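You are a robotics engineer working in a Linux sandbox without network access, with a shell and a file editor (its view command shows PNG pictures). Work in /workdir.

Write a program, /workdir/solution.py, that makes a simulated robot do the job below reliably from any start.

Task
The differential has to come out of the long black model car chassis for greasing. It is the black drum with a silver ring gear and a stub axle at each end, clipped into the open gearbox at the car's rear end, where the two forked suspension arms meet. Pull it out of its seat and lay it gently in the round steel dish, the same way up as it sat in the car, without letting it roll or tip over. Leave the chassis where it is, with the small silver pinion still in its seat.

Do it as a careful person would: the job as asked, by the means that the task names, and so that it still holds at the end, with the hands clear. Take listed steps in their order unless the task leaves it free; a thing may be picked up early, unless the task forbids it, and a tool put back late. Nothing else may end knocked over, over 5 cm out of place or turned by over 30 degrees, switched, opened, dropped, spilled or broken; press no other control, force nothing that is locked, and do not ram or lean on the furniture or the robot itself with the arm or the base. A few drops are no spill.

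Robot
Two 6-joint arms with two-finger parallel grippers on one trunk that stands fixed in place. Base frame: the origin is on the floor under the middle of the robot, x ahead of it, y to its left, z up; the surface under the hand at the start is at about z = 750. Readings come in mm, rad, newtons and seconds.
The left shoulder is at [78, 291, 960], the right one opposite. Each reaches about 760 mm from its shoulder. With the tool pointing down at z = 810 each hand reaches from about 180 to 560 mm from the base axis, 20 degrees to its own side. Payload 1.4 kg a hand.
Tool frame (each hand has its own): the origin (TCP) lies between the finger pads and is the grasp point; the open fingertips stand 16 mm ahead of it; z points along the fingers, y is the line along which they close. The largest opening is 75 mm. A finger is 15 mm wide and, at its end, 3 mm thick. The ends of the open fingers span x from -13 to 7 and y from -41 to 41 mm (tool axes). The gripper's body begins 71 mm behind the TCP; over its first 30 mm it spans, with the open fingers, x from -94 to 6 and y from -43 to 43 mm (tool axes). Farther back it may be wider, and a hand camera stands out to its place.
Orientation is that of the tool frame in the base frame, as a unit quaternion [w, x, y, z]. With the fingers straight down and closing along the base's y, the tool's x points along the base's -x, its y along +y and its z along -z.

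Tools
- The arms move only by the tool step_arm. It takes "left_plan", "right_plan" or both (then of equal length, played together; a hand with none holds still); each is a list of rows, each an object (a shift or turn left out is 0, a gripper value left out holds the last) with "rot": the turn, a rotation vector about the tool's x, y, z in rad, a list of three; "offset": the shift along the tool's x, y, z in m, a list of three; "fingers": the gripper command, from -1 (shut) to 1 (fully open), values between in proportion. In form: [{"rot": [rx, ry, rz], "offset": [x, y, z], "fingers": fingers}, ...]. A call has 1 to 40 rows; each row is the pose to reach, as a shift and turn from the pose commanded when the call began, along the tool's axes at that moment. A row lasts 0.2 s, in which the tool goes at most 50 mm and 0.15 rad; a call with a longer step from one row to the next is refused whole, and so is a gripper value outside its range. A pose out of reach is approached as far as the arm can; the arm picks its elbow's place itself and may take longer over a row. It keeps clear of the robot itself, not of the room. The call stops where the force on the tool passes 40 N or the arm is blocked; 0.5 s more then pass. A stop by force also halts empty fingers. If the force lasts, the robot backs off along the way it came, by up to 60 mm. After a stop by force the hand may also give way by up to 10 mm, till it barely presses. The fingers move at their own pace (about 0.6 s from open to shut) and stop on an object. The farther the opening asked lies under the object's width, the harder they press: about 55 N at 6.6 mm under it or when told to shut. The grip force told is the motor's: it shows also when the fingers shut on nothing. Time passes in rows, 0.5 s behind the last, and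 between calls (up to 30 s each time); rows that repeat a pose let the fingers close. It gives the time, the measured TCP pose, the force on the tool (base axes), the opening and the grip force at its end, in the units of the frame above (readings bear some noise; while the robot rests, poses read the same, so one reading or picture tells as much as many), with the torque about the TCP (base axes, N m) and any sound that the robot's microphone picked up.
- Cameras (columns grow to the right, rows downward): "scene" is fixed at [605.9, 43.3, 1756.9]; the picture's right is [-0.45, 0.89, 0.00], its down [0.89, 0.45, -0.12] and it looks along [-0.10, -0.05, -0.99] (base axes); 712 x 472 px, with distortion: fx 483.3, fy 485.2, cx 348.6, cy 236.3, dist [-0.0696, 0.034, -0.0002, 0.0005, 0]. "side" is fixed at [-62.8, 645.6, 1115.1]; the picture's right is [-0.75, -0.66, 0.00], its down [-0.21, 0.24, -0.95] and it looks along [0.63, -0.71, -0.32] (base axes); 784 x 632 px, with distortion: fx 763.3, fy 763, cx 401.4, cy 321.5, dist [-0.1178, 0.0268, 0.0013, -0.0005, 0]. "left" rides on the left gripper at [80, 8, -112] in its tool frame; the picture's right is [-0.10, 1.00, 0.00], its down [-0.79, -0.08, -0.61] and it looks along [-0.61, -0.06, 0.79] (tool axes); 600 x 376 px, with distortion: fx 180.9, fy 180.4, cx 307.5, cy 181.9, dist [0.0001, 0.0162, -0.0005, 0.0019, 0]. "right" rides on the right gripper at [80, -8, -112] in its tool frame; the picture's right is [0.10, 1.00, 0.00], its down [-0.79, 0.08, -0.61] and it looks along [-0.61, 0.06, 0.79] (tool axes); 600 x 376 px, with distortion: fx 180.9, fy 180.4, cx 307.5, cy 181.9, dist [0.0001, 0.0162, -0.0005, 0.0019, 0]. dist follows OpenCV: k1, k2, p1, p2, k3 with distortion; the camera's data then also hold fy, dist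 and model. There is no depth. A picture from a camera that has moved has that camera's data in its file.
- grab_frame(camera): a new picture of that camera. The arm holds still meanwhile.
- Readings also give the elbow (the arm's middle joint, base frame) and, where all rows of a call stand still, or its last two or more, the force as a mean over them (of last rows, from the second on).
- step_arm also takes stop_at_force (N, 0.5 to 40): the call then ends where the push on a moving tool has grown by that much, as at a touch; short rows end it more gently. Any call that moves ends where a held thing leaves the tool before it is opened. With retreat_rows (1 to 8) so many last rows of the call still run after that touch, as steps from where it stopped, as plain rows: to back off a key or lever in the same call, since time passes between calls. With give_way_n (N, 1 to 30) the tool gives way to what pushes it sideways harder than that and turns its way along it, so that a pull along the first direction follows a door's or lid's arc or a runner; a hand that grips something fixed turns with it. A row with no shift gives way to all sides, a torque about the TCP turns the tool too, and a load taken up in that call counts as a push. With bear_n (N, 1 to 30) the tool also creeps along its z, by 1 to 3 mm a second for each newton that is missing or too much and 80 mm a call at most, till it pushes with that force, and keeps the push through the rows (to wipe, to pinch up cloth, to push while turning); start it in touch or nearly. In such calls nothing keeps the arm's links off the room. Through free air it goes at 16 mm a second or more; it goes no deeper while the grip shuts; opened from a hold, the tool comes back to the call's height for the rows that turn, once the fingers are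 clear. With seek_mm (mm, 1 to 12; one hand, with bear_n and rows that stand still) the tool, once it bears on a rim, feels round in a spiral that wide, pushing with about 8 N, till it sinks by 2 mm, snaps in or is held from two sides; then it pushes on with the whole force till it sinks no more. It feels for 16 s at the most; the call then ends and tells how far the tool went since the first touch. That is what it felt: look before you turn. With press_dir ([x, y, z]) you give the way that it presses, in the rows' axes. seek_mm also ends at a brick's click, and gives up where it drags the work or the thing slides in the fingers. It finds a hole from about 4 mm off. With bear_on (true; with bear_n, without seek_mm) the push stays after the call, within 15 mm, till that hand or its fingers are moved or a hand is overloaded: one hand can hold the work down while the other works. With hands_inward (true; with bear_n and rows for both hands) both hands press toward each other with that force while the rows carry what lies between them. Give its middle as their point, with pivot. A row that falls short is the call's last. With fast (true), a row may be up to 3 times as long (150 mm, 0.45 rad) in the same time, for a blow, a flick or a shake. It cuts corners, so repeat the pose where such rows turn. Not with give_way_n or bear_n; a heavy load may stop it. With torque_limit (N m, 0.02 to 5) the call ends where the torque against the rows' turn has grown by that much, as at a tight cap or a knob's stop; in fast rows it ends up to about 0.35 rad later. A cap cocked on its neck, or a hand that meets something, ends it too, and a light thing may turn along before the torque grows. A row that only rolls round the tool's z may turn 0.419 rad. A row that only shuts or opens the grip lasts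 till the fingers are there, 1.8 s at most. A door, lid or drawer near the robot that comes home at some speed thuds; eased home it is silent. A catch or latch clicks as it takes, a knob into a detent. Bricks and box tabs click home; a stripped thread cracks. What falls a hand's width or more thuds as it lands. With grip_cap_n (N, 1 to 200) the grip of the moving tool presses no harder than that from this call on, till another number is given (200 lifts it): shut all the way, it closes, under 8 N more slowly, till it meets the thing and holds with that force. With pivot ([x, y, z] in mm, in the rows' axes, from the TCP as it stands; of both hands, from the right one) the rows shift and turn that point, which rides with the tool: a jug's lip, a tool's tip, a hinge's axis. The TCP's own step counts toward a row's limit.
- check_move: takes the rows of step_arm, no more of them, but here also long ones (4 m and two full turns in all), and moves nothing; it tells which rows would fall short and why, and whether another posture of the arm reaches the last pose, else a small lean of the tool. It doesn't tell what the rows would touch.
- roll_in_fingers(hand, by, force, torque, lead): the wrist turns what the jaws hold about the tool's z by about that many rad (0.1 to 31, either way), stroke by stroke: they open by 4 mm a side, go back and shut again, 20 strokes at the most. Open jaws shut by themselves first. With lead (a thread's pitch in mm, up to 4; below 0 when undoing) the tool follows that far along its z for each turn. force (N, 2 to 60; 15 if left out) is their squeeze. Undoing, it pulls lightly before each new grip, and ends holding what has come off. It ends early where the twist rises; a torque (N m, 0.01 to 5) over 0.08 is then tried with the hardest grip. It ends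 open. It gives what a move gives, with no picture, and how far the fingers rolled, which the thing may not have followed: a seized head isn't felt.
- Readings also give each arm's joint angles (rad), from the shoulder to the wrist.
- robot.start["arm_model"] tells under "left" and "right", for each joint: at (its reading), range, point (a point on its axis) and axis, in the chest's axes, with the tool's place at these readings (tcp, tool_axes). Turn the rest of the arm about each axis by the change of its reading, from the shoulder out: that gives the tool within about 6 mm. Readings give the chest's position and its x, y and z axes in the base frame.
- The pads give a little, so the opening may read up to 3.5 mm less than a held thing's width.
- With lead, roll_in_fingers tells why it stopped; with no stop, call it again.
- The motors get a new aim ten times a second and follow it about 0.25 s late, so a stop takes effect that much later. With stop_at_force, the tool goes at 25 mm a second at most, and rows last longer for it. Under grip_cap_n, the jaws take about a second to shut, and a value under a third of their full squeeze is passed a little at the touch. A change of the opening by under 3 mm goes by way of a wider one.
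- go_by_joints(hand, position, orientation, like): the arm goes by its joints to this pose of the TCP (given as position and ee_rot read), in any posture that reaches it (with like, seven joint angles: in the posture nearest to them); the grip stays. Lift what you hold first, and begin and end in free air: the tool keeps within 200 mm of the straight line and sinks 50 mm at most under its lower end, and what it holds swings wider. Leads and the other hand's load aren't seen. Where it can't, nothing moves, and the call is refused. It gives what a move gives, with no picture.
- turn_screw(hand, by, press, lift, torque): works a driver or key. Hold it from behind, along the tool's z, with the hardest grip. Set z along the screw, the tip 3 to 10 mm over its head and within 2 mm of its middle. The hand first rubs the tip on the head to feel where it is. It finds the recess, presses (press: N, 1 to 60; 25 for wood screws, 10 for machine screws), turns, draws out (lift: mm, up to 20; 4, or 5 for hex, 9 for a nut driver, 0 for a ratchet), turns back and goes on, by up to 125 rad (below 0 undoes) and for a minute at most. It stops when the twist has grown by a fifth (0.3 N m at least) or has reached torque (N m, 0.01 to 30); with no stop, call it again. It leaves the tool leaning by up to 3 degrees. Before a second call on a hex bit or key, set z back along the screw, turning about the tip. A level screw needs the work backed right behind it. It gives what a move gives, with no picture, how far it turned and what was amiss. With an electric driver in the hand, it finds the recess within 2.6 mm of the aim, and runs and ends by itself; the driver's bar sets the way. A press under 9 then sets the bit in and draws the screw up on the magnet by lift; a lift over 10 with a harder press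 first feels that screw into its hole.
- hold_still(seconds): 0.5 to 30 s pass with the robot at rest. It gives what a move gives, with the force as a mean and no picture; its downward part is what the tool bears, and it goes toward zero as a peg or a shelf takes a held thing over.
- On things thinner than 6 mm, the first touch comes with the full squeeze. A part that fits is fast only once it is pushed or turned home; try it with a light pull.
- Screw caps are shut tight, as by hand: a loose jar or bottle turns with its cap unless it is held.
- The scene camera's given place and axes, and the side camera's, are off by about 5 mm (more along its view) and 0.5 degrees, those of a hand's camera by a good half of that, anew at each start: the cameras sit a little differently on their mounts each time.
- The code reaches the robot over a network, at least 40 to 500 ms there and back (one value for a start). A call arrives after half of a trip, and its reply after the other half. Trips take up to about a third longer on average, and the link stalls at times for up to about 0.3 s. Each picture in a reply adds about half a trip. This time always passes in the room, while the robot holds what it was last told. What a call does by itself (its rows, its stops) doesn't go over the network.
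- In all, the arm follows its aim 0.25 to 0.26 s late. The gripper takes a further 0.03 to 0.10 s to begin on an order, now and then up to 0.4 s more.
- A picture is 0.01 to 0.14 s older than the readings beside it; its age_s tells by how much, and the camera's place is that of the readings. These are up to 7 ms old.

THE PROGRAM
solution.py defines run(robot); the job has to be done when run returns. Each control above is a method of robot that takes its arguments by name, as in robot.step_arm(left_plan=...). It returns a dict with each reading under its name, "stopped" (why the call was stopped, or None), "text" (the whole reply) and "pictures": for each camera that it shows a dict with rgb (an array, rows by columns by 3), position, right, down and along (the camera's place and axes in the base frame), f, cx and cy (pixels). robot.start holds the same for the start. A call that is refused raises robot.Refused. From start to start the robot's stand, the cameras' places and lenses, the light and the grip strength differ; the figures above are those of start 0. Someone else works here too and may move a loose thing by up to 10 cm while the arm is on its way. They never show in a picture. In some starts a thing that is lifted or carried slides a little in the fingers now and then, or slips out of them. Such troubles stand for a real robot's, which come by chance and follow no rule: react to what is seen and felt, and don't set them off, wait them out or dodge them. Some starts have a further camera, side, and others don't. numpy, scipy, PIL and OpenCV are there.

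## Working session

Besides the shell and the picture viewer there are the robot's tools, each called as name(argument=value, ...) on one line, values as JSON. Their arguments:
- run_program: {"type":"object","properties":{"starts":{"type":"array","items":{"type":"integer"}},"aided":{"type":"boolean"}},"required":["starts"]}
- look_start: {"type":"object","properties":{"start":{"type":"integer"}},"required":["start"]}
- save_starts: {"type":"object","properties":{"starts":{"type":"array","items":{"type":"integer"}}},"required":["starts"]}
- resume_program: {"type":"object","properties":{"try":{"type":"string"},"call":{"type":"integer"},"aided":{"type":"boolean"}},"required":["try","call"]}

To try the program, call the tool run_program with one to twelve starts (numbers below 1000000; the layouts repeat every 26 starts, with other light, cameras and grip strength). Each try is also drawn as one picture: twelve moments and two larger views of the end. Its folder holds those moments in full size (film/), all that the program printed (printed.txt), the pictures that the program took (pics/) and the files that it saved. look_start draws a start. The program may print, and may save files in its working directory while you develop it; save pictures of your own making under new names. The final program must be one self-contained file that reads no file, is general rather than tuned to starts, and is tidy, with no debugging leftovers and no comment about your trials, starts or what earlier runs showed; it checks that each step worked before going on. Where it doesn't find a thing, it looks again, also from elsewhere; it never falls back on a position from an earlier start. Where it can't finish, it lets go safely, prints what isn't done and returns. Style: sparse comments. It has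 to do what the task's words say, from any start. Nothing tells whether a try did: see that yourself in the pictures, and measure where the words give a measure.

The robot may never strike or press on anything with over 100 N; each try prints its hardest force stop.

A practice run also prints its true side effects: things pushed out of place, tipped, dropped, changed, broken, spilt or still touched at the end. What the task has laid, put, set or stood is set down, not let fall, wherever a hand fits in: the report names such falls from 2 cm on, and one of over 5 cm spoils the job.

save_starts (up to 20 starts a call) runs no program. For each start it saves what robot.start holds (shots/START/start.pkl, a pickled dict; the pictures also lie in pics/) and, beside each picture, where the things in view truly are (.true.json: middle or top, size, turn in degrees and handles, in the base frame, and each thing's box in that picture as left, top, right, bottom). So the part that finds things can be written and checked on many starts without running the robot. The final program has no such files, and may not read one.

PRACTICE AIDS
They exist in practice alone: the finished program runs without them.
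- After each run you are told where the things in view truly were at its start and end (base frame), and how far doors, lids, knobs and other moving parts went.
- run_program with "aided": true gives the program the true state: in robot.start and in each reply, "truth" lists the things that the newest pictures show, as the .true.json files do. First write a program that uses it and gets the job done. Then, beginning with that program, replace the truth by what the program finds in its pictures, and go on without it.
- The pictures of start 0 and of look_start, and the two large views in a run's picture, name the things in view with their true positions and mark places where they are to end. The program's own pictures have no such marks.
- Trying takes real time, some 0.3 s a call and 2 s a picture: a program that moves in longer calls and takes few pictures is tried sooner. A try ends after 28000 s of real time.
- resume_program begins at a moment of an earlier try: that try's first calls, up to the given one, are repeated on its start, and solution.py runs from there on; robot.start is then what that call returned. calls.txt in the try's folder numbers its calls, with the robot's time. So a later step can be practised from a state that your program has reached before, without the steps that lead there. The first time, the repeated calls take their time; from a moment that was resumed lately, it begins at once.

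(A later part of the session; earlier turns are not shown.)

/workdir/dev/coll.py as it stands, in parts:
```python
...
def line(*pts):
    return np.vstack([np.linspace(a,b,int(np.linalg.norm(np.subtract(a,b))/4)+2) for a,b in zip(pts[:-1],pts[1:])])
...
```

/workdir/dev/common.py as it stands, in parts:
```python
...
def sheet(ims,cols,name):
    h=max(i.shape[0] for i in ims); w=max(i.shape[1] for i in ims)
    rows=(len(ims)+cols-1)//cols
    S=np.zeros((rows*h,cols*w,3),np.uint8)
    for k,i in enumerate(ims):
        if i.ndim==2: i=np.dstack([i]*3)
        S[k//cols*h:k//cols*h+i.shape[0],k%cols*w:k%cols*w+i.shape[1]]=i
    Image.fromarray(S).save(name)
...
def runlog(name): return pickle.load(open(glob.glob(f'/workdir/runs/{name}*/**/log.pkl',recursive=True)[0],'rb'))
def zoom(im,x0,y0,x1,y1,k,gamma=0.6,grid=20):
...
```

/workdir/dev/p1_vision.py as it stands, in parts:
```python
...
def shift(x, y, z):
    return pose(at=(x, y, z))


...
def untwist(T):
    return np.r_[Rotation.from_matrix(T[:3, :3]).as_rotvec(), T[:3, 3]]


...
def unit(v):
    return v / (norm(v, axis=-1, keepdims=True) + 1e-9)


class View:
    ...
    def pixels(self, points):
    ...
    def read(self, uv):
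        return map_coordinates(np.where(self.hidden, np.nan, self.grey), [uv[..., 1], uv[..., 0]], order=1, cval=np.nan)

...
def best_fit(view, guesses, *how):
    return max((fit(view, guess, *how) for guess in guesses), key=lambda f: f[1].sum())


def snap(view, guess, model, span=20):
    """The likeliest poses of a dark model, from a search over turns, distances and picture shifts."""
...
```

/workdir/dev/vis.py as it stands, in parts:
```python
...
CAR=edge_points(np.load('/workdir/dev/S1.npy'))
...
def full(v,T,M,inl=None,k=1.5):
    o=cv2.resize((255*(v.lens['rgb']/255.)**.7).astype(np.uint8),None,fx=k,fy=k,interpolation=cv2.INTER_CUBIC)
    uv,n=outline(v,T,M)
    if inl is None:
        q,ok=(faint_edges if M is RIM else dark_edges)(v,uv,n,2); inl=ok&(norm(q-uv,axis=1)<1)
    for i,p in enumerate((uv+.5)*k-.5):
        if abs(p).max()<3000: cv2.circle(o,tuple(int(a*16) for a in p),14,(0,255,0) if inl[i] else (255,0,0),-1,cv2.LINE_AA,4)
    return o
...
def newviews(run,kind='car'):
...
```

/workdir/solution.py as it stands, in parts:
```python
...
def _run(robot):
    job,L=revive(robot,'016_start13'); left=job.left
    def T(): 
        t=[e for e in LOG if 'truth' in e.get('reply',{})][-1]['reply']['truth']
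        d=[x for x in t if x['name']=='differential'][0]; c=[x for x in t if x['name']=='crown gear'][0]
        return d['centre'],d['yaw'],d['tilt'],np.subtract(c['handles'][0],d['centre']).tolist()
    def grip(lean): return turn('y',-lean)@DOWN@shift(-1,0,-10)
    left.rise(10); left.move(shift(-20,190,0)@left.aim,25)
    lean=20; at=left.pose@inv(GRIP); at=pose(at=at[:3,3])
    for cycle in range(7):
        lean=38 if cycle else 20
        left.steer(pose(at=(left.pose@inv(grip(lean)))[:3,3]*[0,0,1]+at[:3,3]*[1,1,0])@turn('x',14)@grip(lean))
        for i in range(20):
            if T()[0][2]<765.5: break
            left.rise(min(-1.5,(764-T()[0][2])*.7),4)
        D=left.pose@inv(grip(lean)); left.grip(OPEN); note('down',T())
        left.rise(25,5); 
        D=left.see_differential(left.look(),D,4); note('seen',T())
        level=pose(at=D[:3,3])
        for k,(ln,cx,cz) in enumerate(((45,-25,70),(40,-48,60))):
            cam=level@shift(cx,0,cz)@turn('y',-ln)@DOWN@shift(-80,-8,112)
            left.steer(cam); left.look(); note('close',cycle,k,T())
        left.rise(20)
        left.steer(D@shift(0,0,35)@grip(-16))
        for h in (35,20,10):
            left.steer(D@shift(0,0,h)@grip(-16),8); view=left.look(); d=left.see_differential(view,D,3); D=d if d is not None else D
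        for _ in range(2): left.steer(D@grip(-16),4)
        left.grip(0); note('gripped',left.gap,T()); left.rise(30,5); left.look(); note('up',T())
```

View /workdir/dev/a.png

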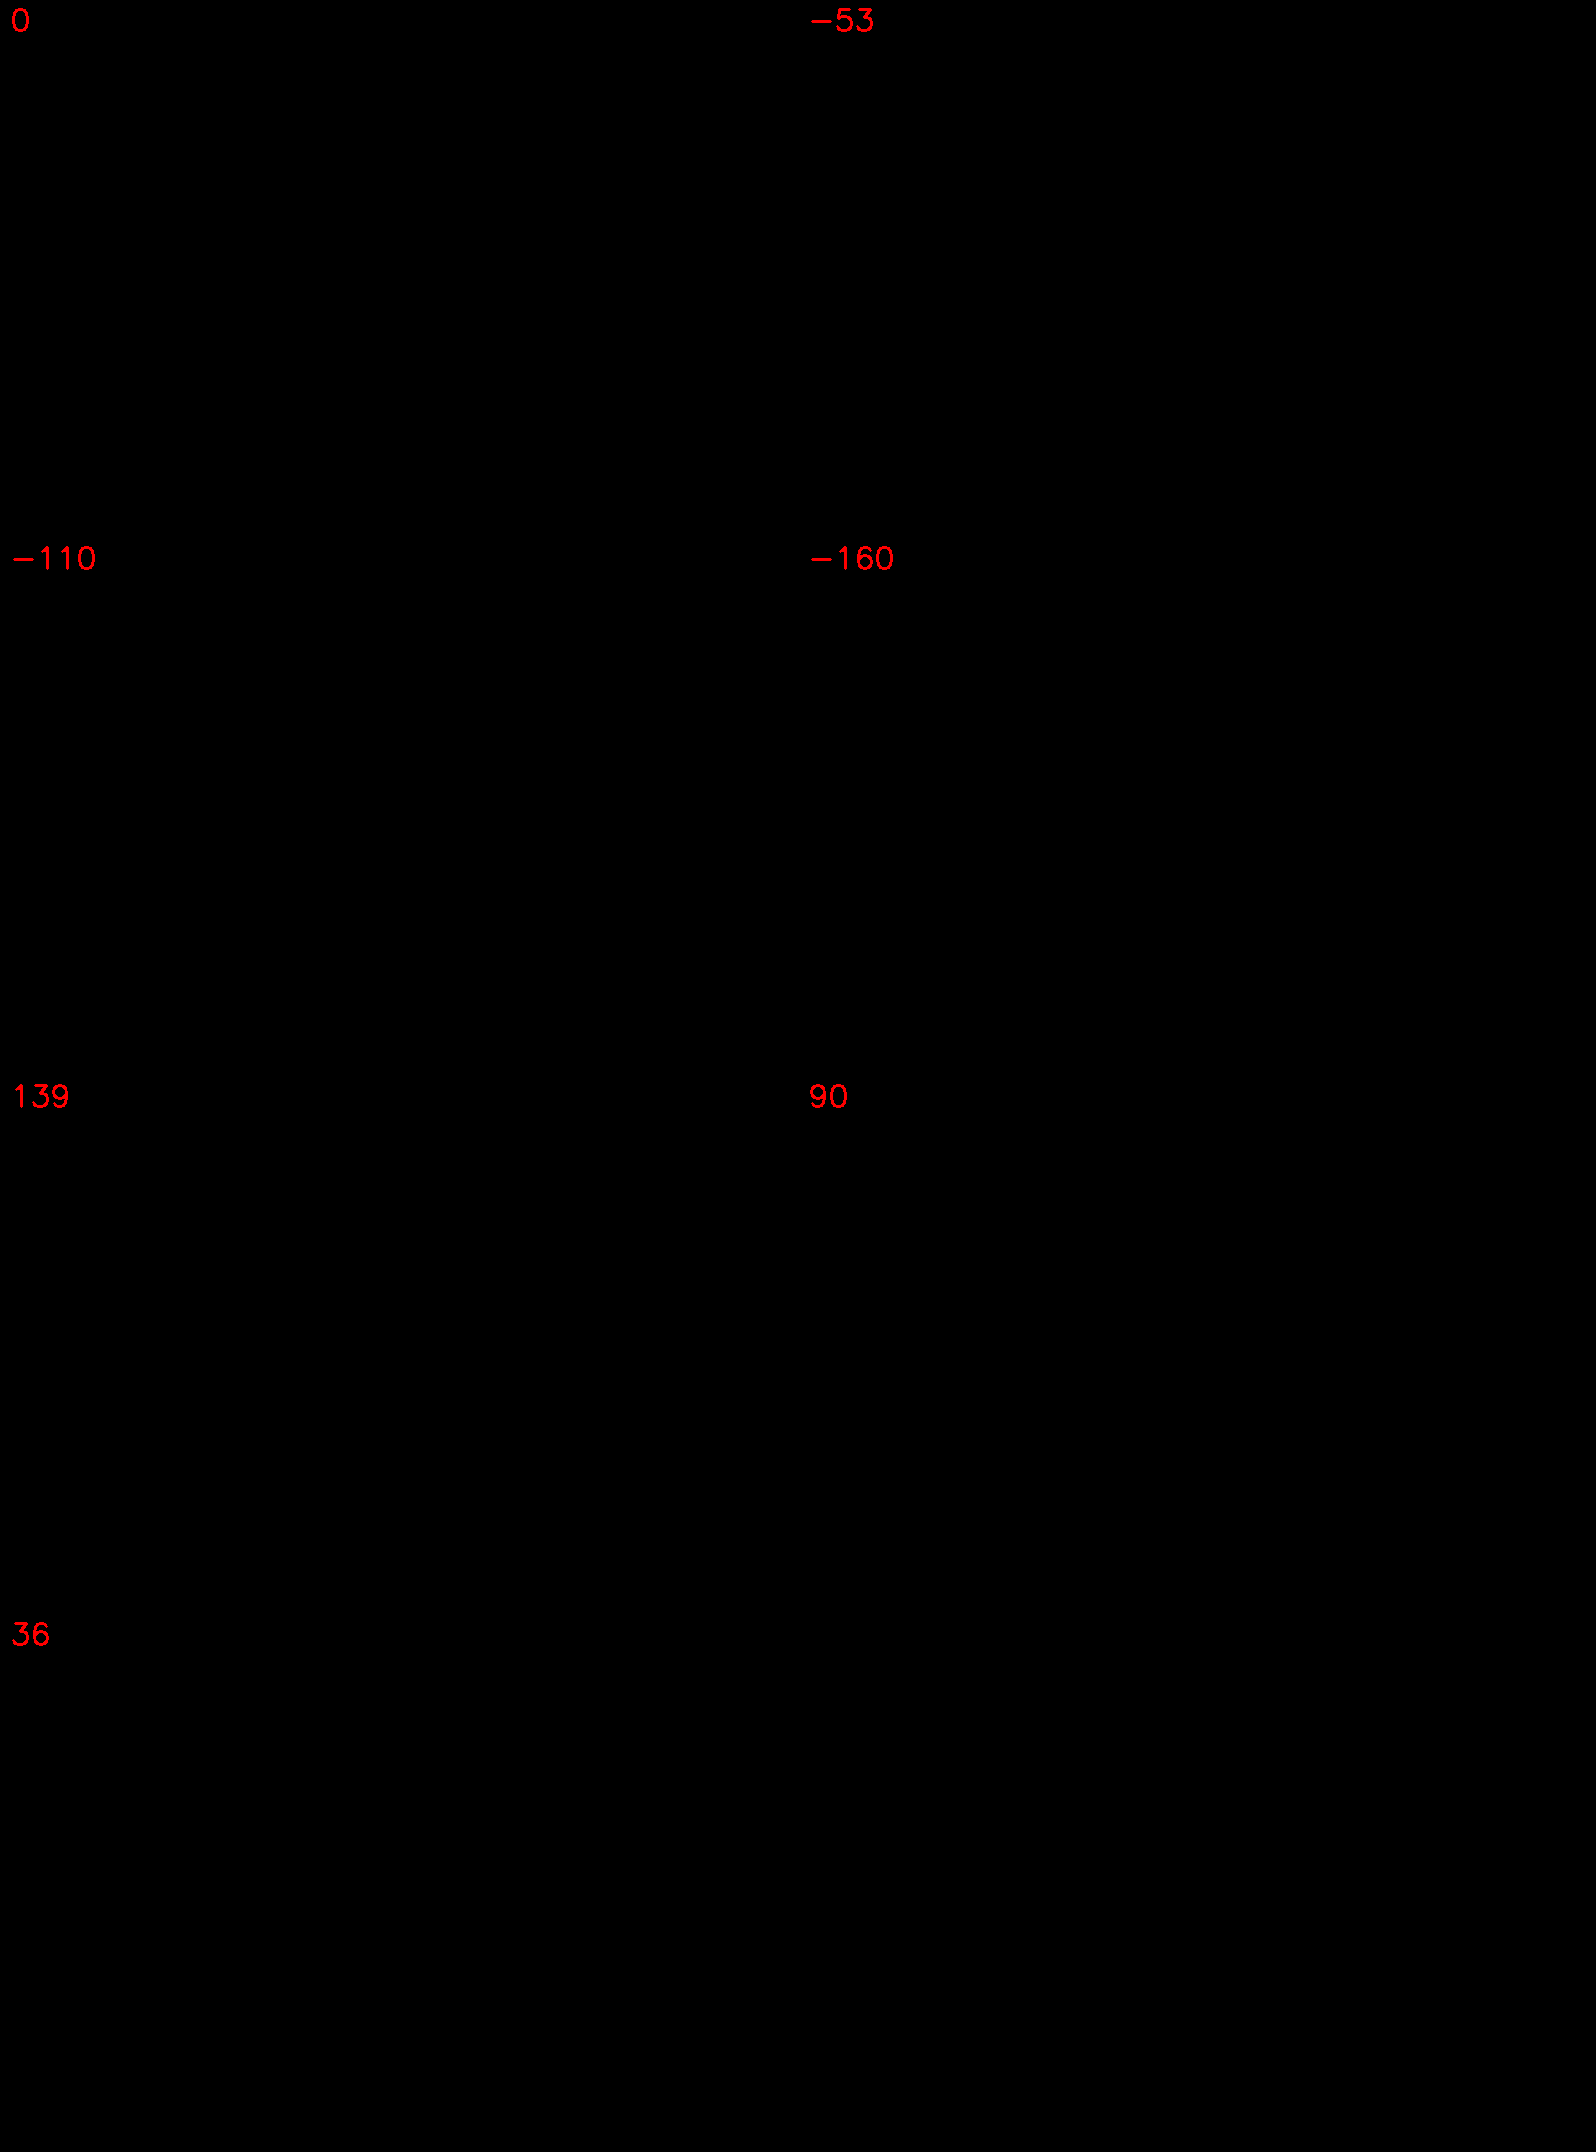

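```bash
cd /workdir/dev; cat > t.py <<'E'
from vis import *
L=runlog('019_start13'); ims=[]
for e in L:
    if e['kind']=='grab_frame': last=e
    if e['kind']=='note' and e['a'][0]=='close' and e['a'][1]<2:
        ims.append((255*(last['reply']['pictures']['left']['rgb']/255.)**.6).astype(np.uint8))
sheet(ims,2,'a.png')
E
python3 t.py
```

```text
(no output)
```

View /workdir/dev/a.png

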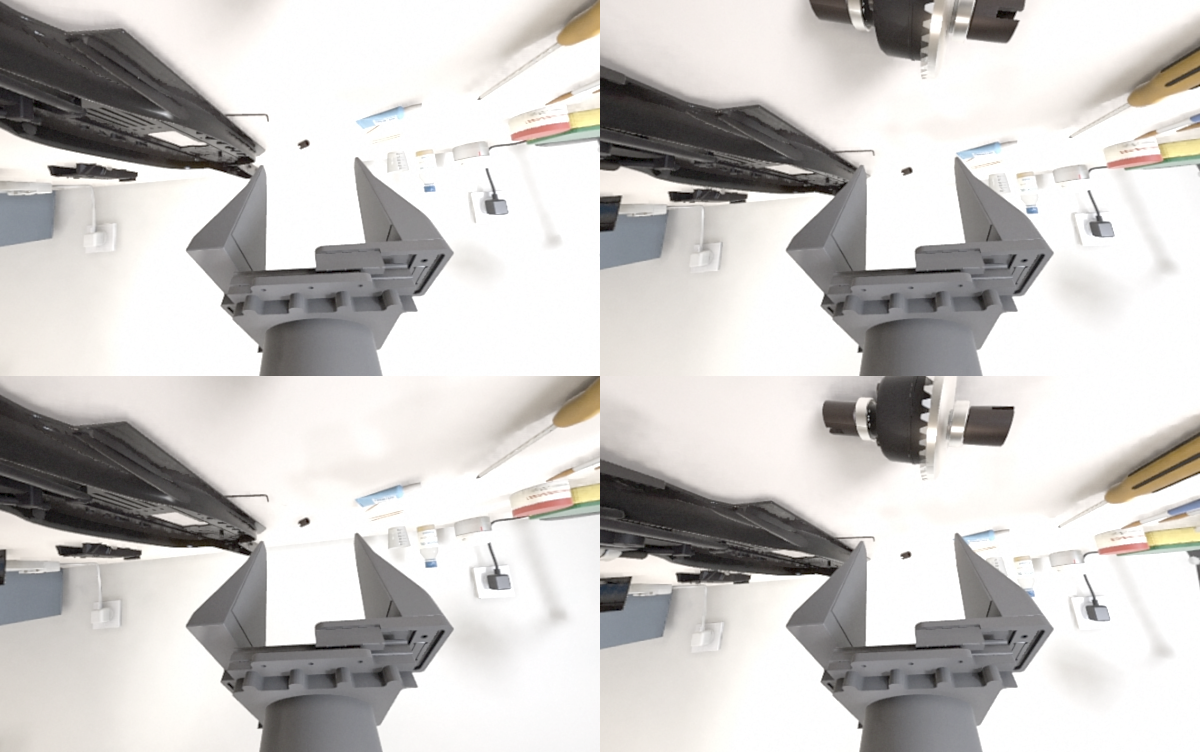

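```bash
cd /workdir/dev; cat > t.py <<'E'
from vis import *
L=runlog('019_start13'); ims=[]
for e in L:
    if e['kind']=='grab_frame': last=e
    if e['kind']=='note' and e['a'][0]=='close' and e['a'][2]==1:
        o=zoom(last['reply']['pictures']['left']['rgb'],195,0,435,115,3.4,0.5,0).copy(); h=e['a'][3][3]
        cv2.putText(o,'%d'%np.degrees(np.arctan2(h[0],h[2]/.95)),(10,380),0,1,(255,0,0),2); ims.append(o)
sheet(ims,2,'a.png')
E
python3 t.py
```

```text
(no output)
```

View /workdir/dev/a.png

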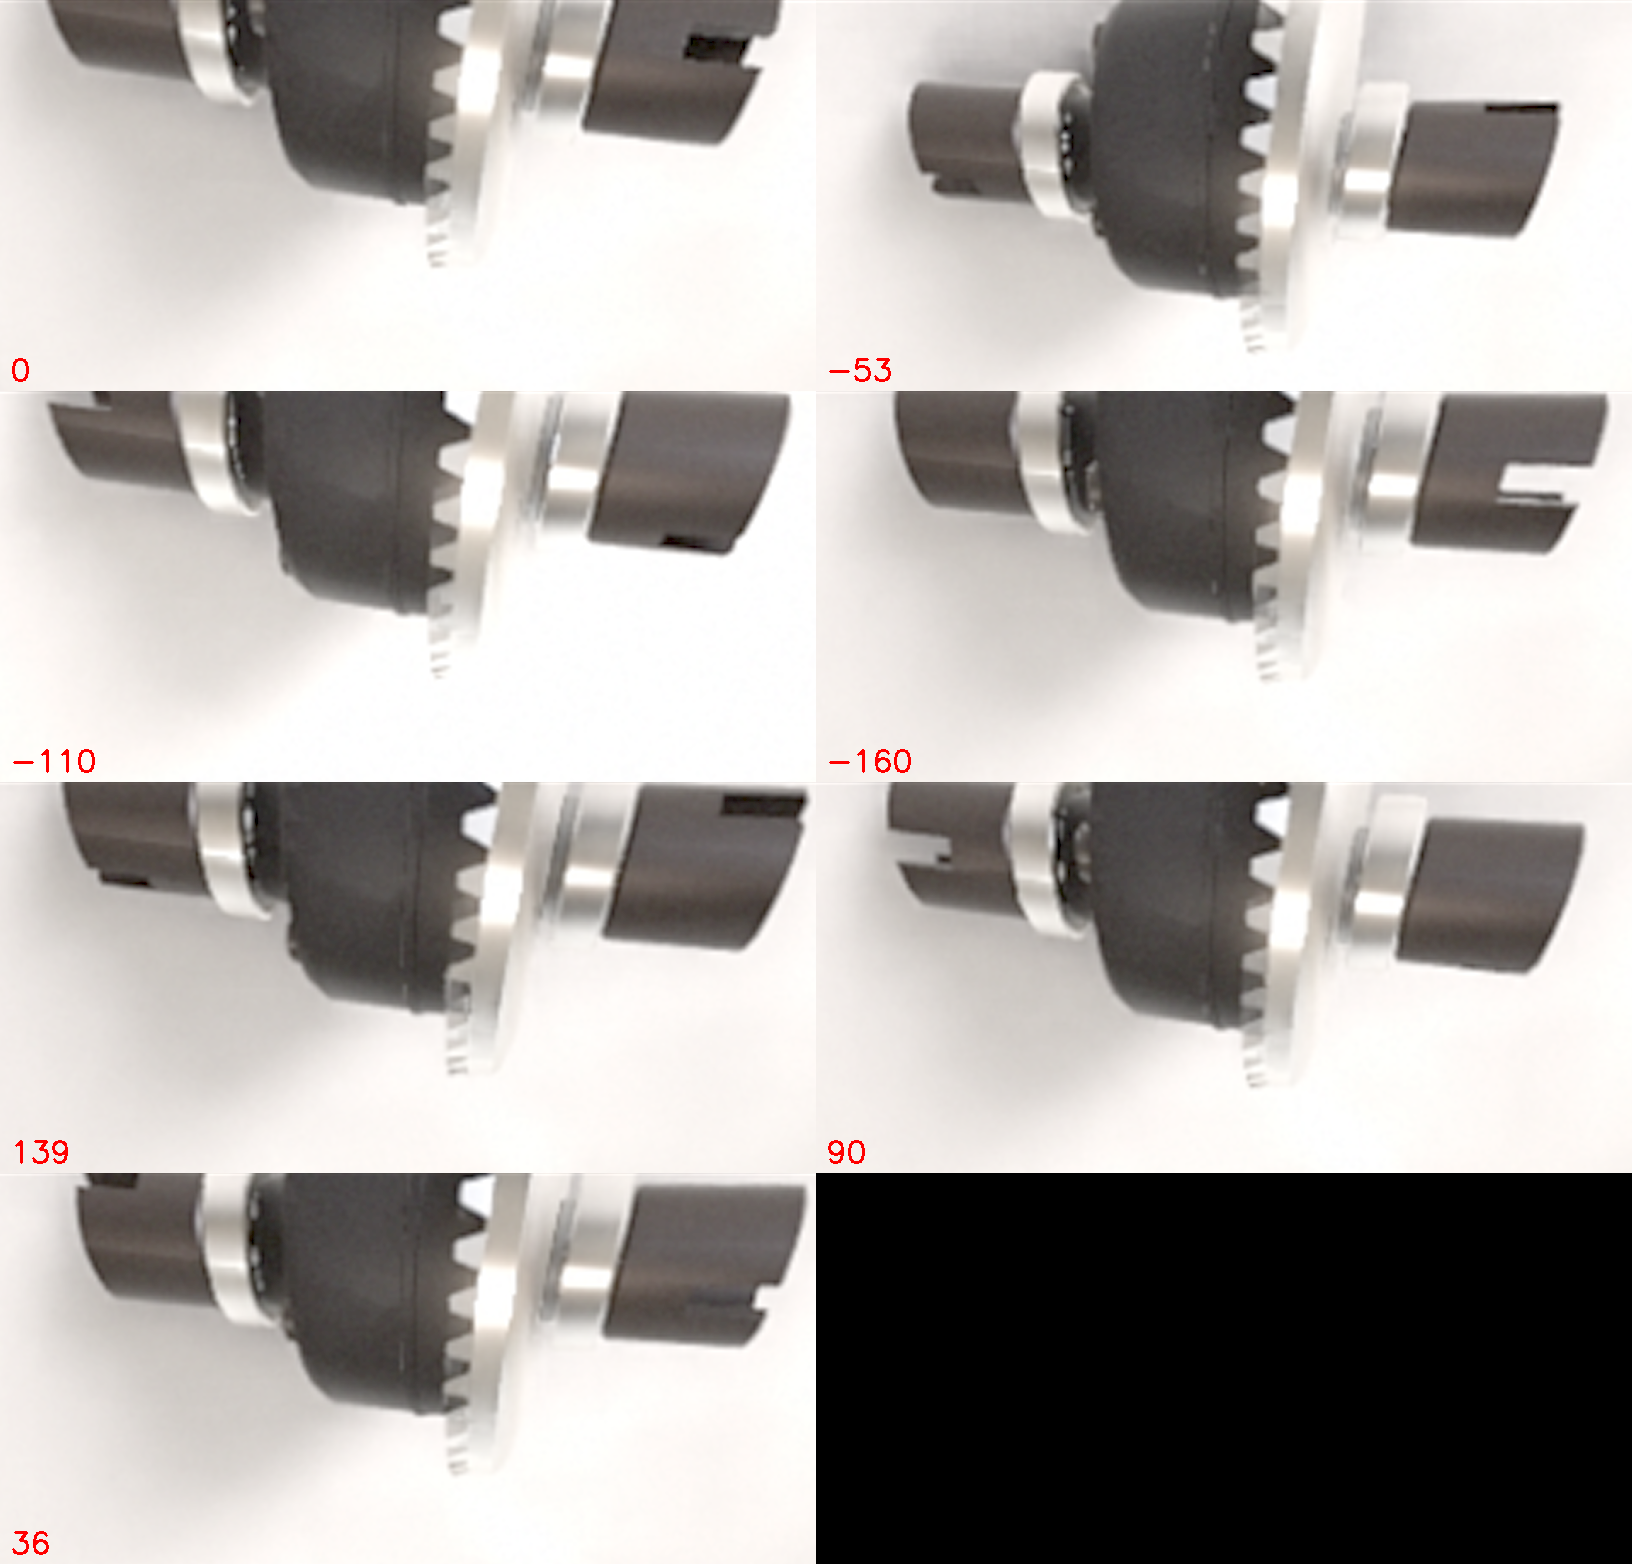

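```bash
cd /workdir/dev; cat > t.py <<'E'
from vis import *
acc=[]
for run in ['014_start1','014_start3','015_start5','015_start6','015_start8','015_start9','015_start10','015_start11','016_start13','016_start15','016_start16','016_start17','016_start18','016_start20']:
    _,_,v,T=newviews(run,'diff')[0]; v.hidden[:]=0
    a=T[:3,1]; c=T[:3,3]; s=unit(np.cross(a,c))
    Y,S=np.meshgrid(np.arange(-36,36,.1),np.arange(-21,21,.1))
    acc.append(np.log(np.maximum(v.read(v.pixels(c+a*Y[...,None]+s*S[...,None]))/v.white,.03)))
A=np.mean(acc,0); o=np.clip((A+2.6)/2.8*255,0,255).astype(np.uint8); o=cv2.resize(np.dstack([o]*3),None,fx=2,fy=2)
for y in range(-35,36,5):
    cv2.line(o,(int((y+36)*20),0),(int((y+36)*20),14),(255,0,0),1); cv2.putText(o,str(y),(int((y+36)*20)-10,30),0,.5,(255,0,0),1); cv2.circle(o,(int((y+36)*20),420),2,(255,0,0),-1)
for s in range(-20,21,5): cv2.putText(o,str(s),(2,int((s+21)*20)+5),0,.5,(255,0,0),1); cv2.circle(o,(720,int((s+21)*20)),2,(255,0,0),-1)
Image.fromarray(o).save('a.png')
print(np.c_[np.arange(-33,33,1.),A[180:240,30:690:10].mean(0)].T.round(1).tolist()); print(np.degrees(np.arcsin(unit(c)@a)))
E
python3 t.py
```

```text
[[-33.0, -32.0, -31.0, -30.0, -29.0, -28.0, -27.0, -26.0, -25.0, -24.0, -23.0, -22.0, -21.0, -20.0, -19.0, -18.0, -17.0, -16.0, -15.0, -14.0, -13.0, -12.0, -11.0, -10.0, -9.0, -8.0, -7.0, -6.0, -5.0, -4.0, -3.0, -2.0, -1.0, 0.0, 1.0, 2.0, 3.0, 4.0, 5.0, 6.0, 7.0, 8.0, 9.0, 10.0, 11.0, 12.0, 13.0, 14.0, 15.0, 16.0, 17.0, 18.0, 19.0, 20.0, 21.0, 22.0, 23.0, 24.0, 25.0, 26.0, 27.0, 28.0, 29.0, 30.0, 31.0, 32.0], [-1.2, -1.4, -1.9, -2.2, -2.2, -2.2, -2.1, -2.1, -2.1, -2.0, -2.0, -2.0, -1.9, -1.5, -0.8, -0.5, -0.4, -0.5, -0.8, -1.6, -2.3, -2.3, -2.0, -2.0, -2.1, -2.1, -2.0, -2.0, -2.0, -2.0, -1.9, -1.9, -1.9, -1.9, -1.9, -1.9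, -1.8, -1.6, -1.0, -0.5, -0.2, -0.2, -0.3, -0.4, -0.5, -0.8, -0.9, -0.8, -0.7, -0.7, -1.1, -1.8, -2.0, -2.0, -2.0, -2.0, -1.7, -1.4, -1.3, -1.3, -1.3, -1.4, -1.5, -1.5, -1.3, -1.2]]
-1.9276320637697621
```

View /workdir/dev/a.png

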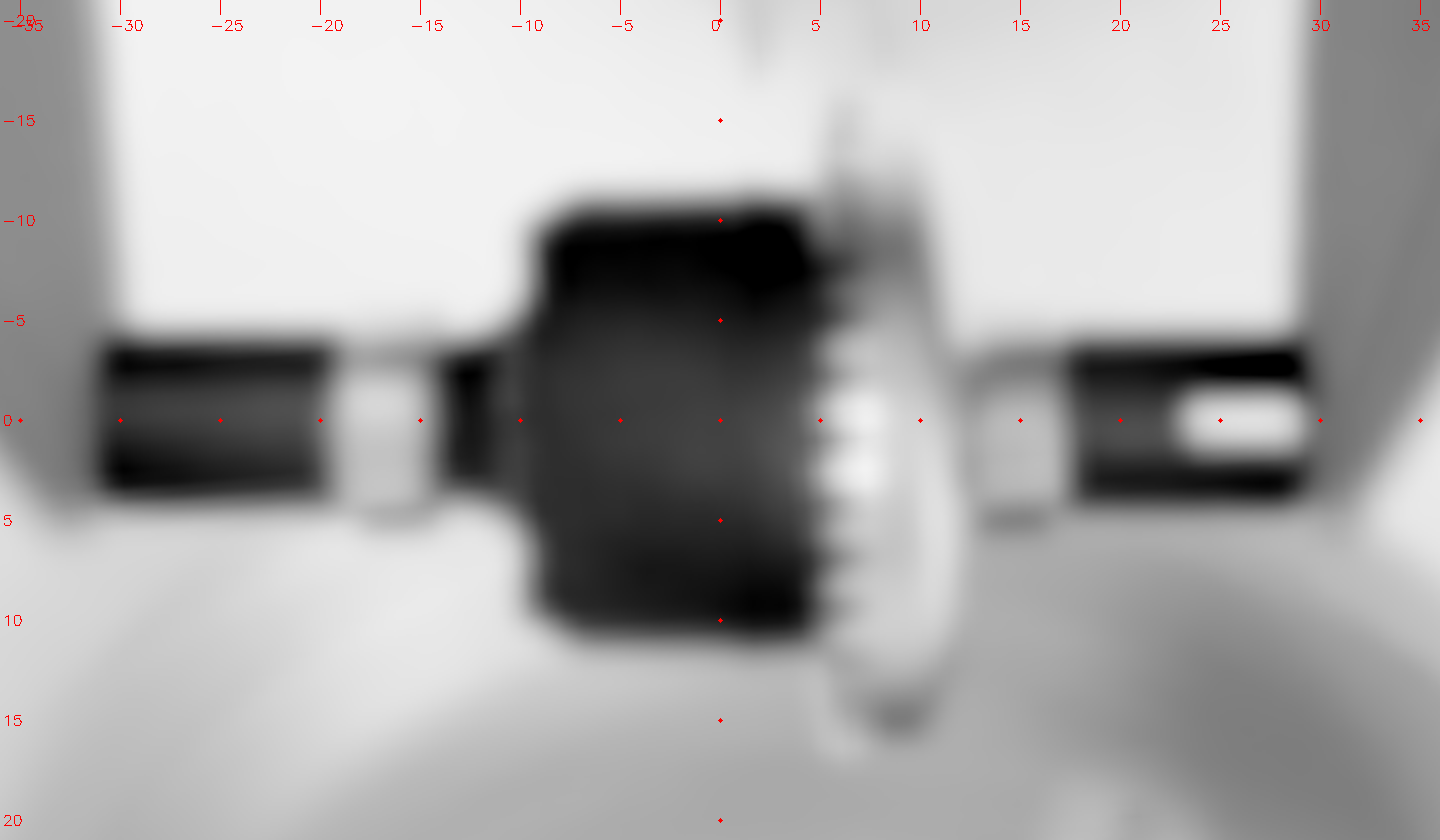

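```bash
cd /workdir/dev; cat > t.py <<'E'
from vis import *
(_,_,v,T),=newviews('016_start14')
L=runlog('016_start14'); seat=shift(392,24,782)
e=[e for e in L if e['kind']=='note' and 'T' in e][0]
near=inv(v.T)@seat
ims=[full(v,near,CAR),full(v,T,CAR)]
for span in (20,30,40):
    t=time.time(); S=snap(v,near,CAR,span); U,a=best_fit(v,S,CAR,dark_edges,(7,5,3,2),[.1]*3+[30]*3)
    print(span,a.sum(),untwist(inv(near)@U)*([57.3]*3+[1]*3),time.time()-t)
ims.append(full(v,U,CAR,a))
sheet(ims,2,'a.png')
E
python3 t.py
```

```text
20 236 [ 6.  -1.9 -2.8  6.8 10.6 34.6] 0.2960488796234131
30 236 [ 6.  -1.9 -2.8  6.8 10.6 34.6] 0.3225870132446289
40 236 [ 6.  -1.9 -2.8  6.8 10.6 34.6] 0.38217687606811523
```

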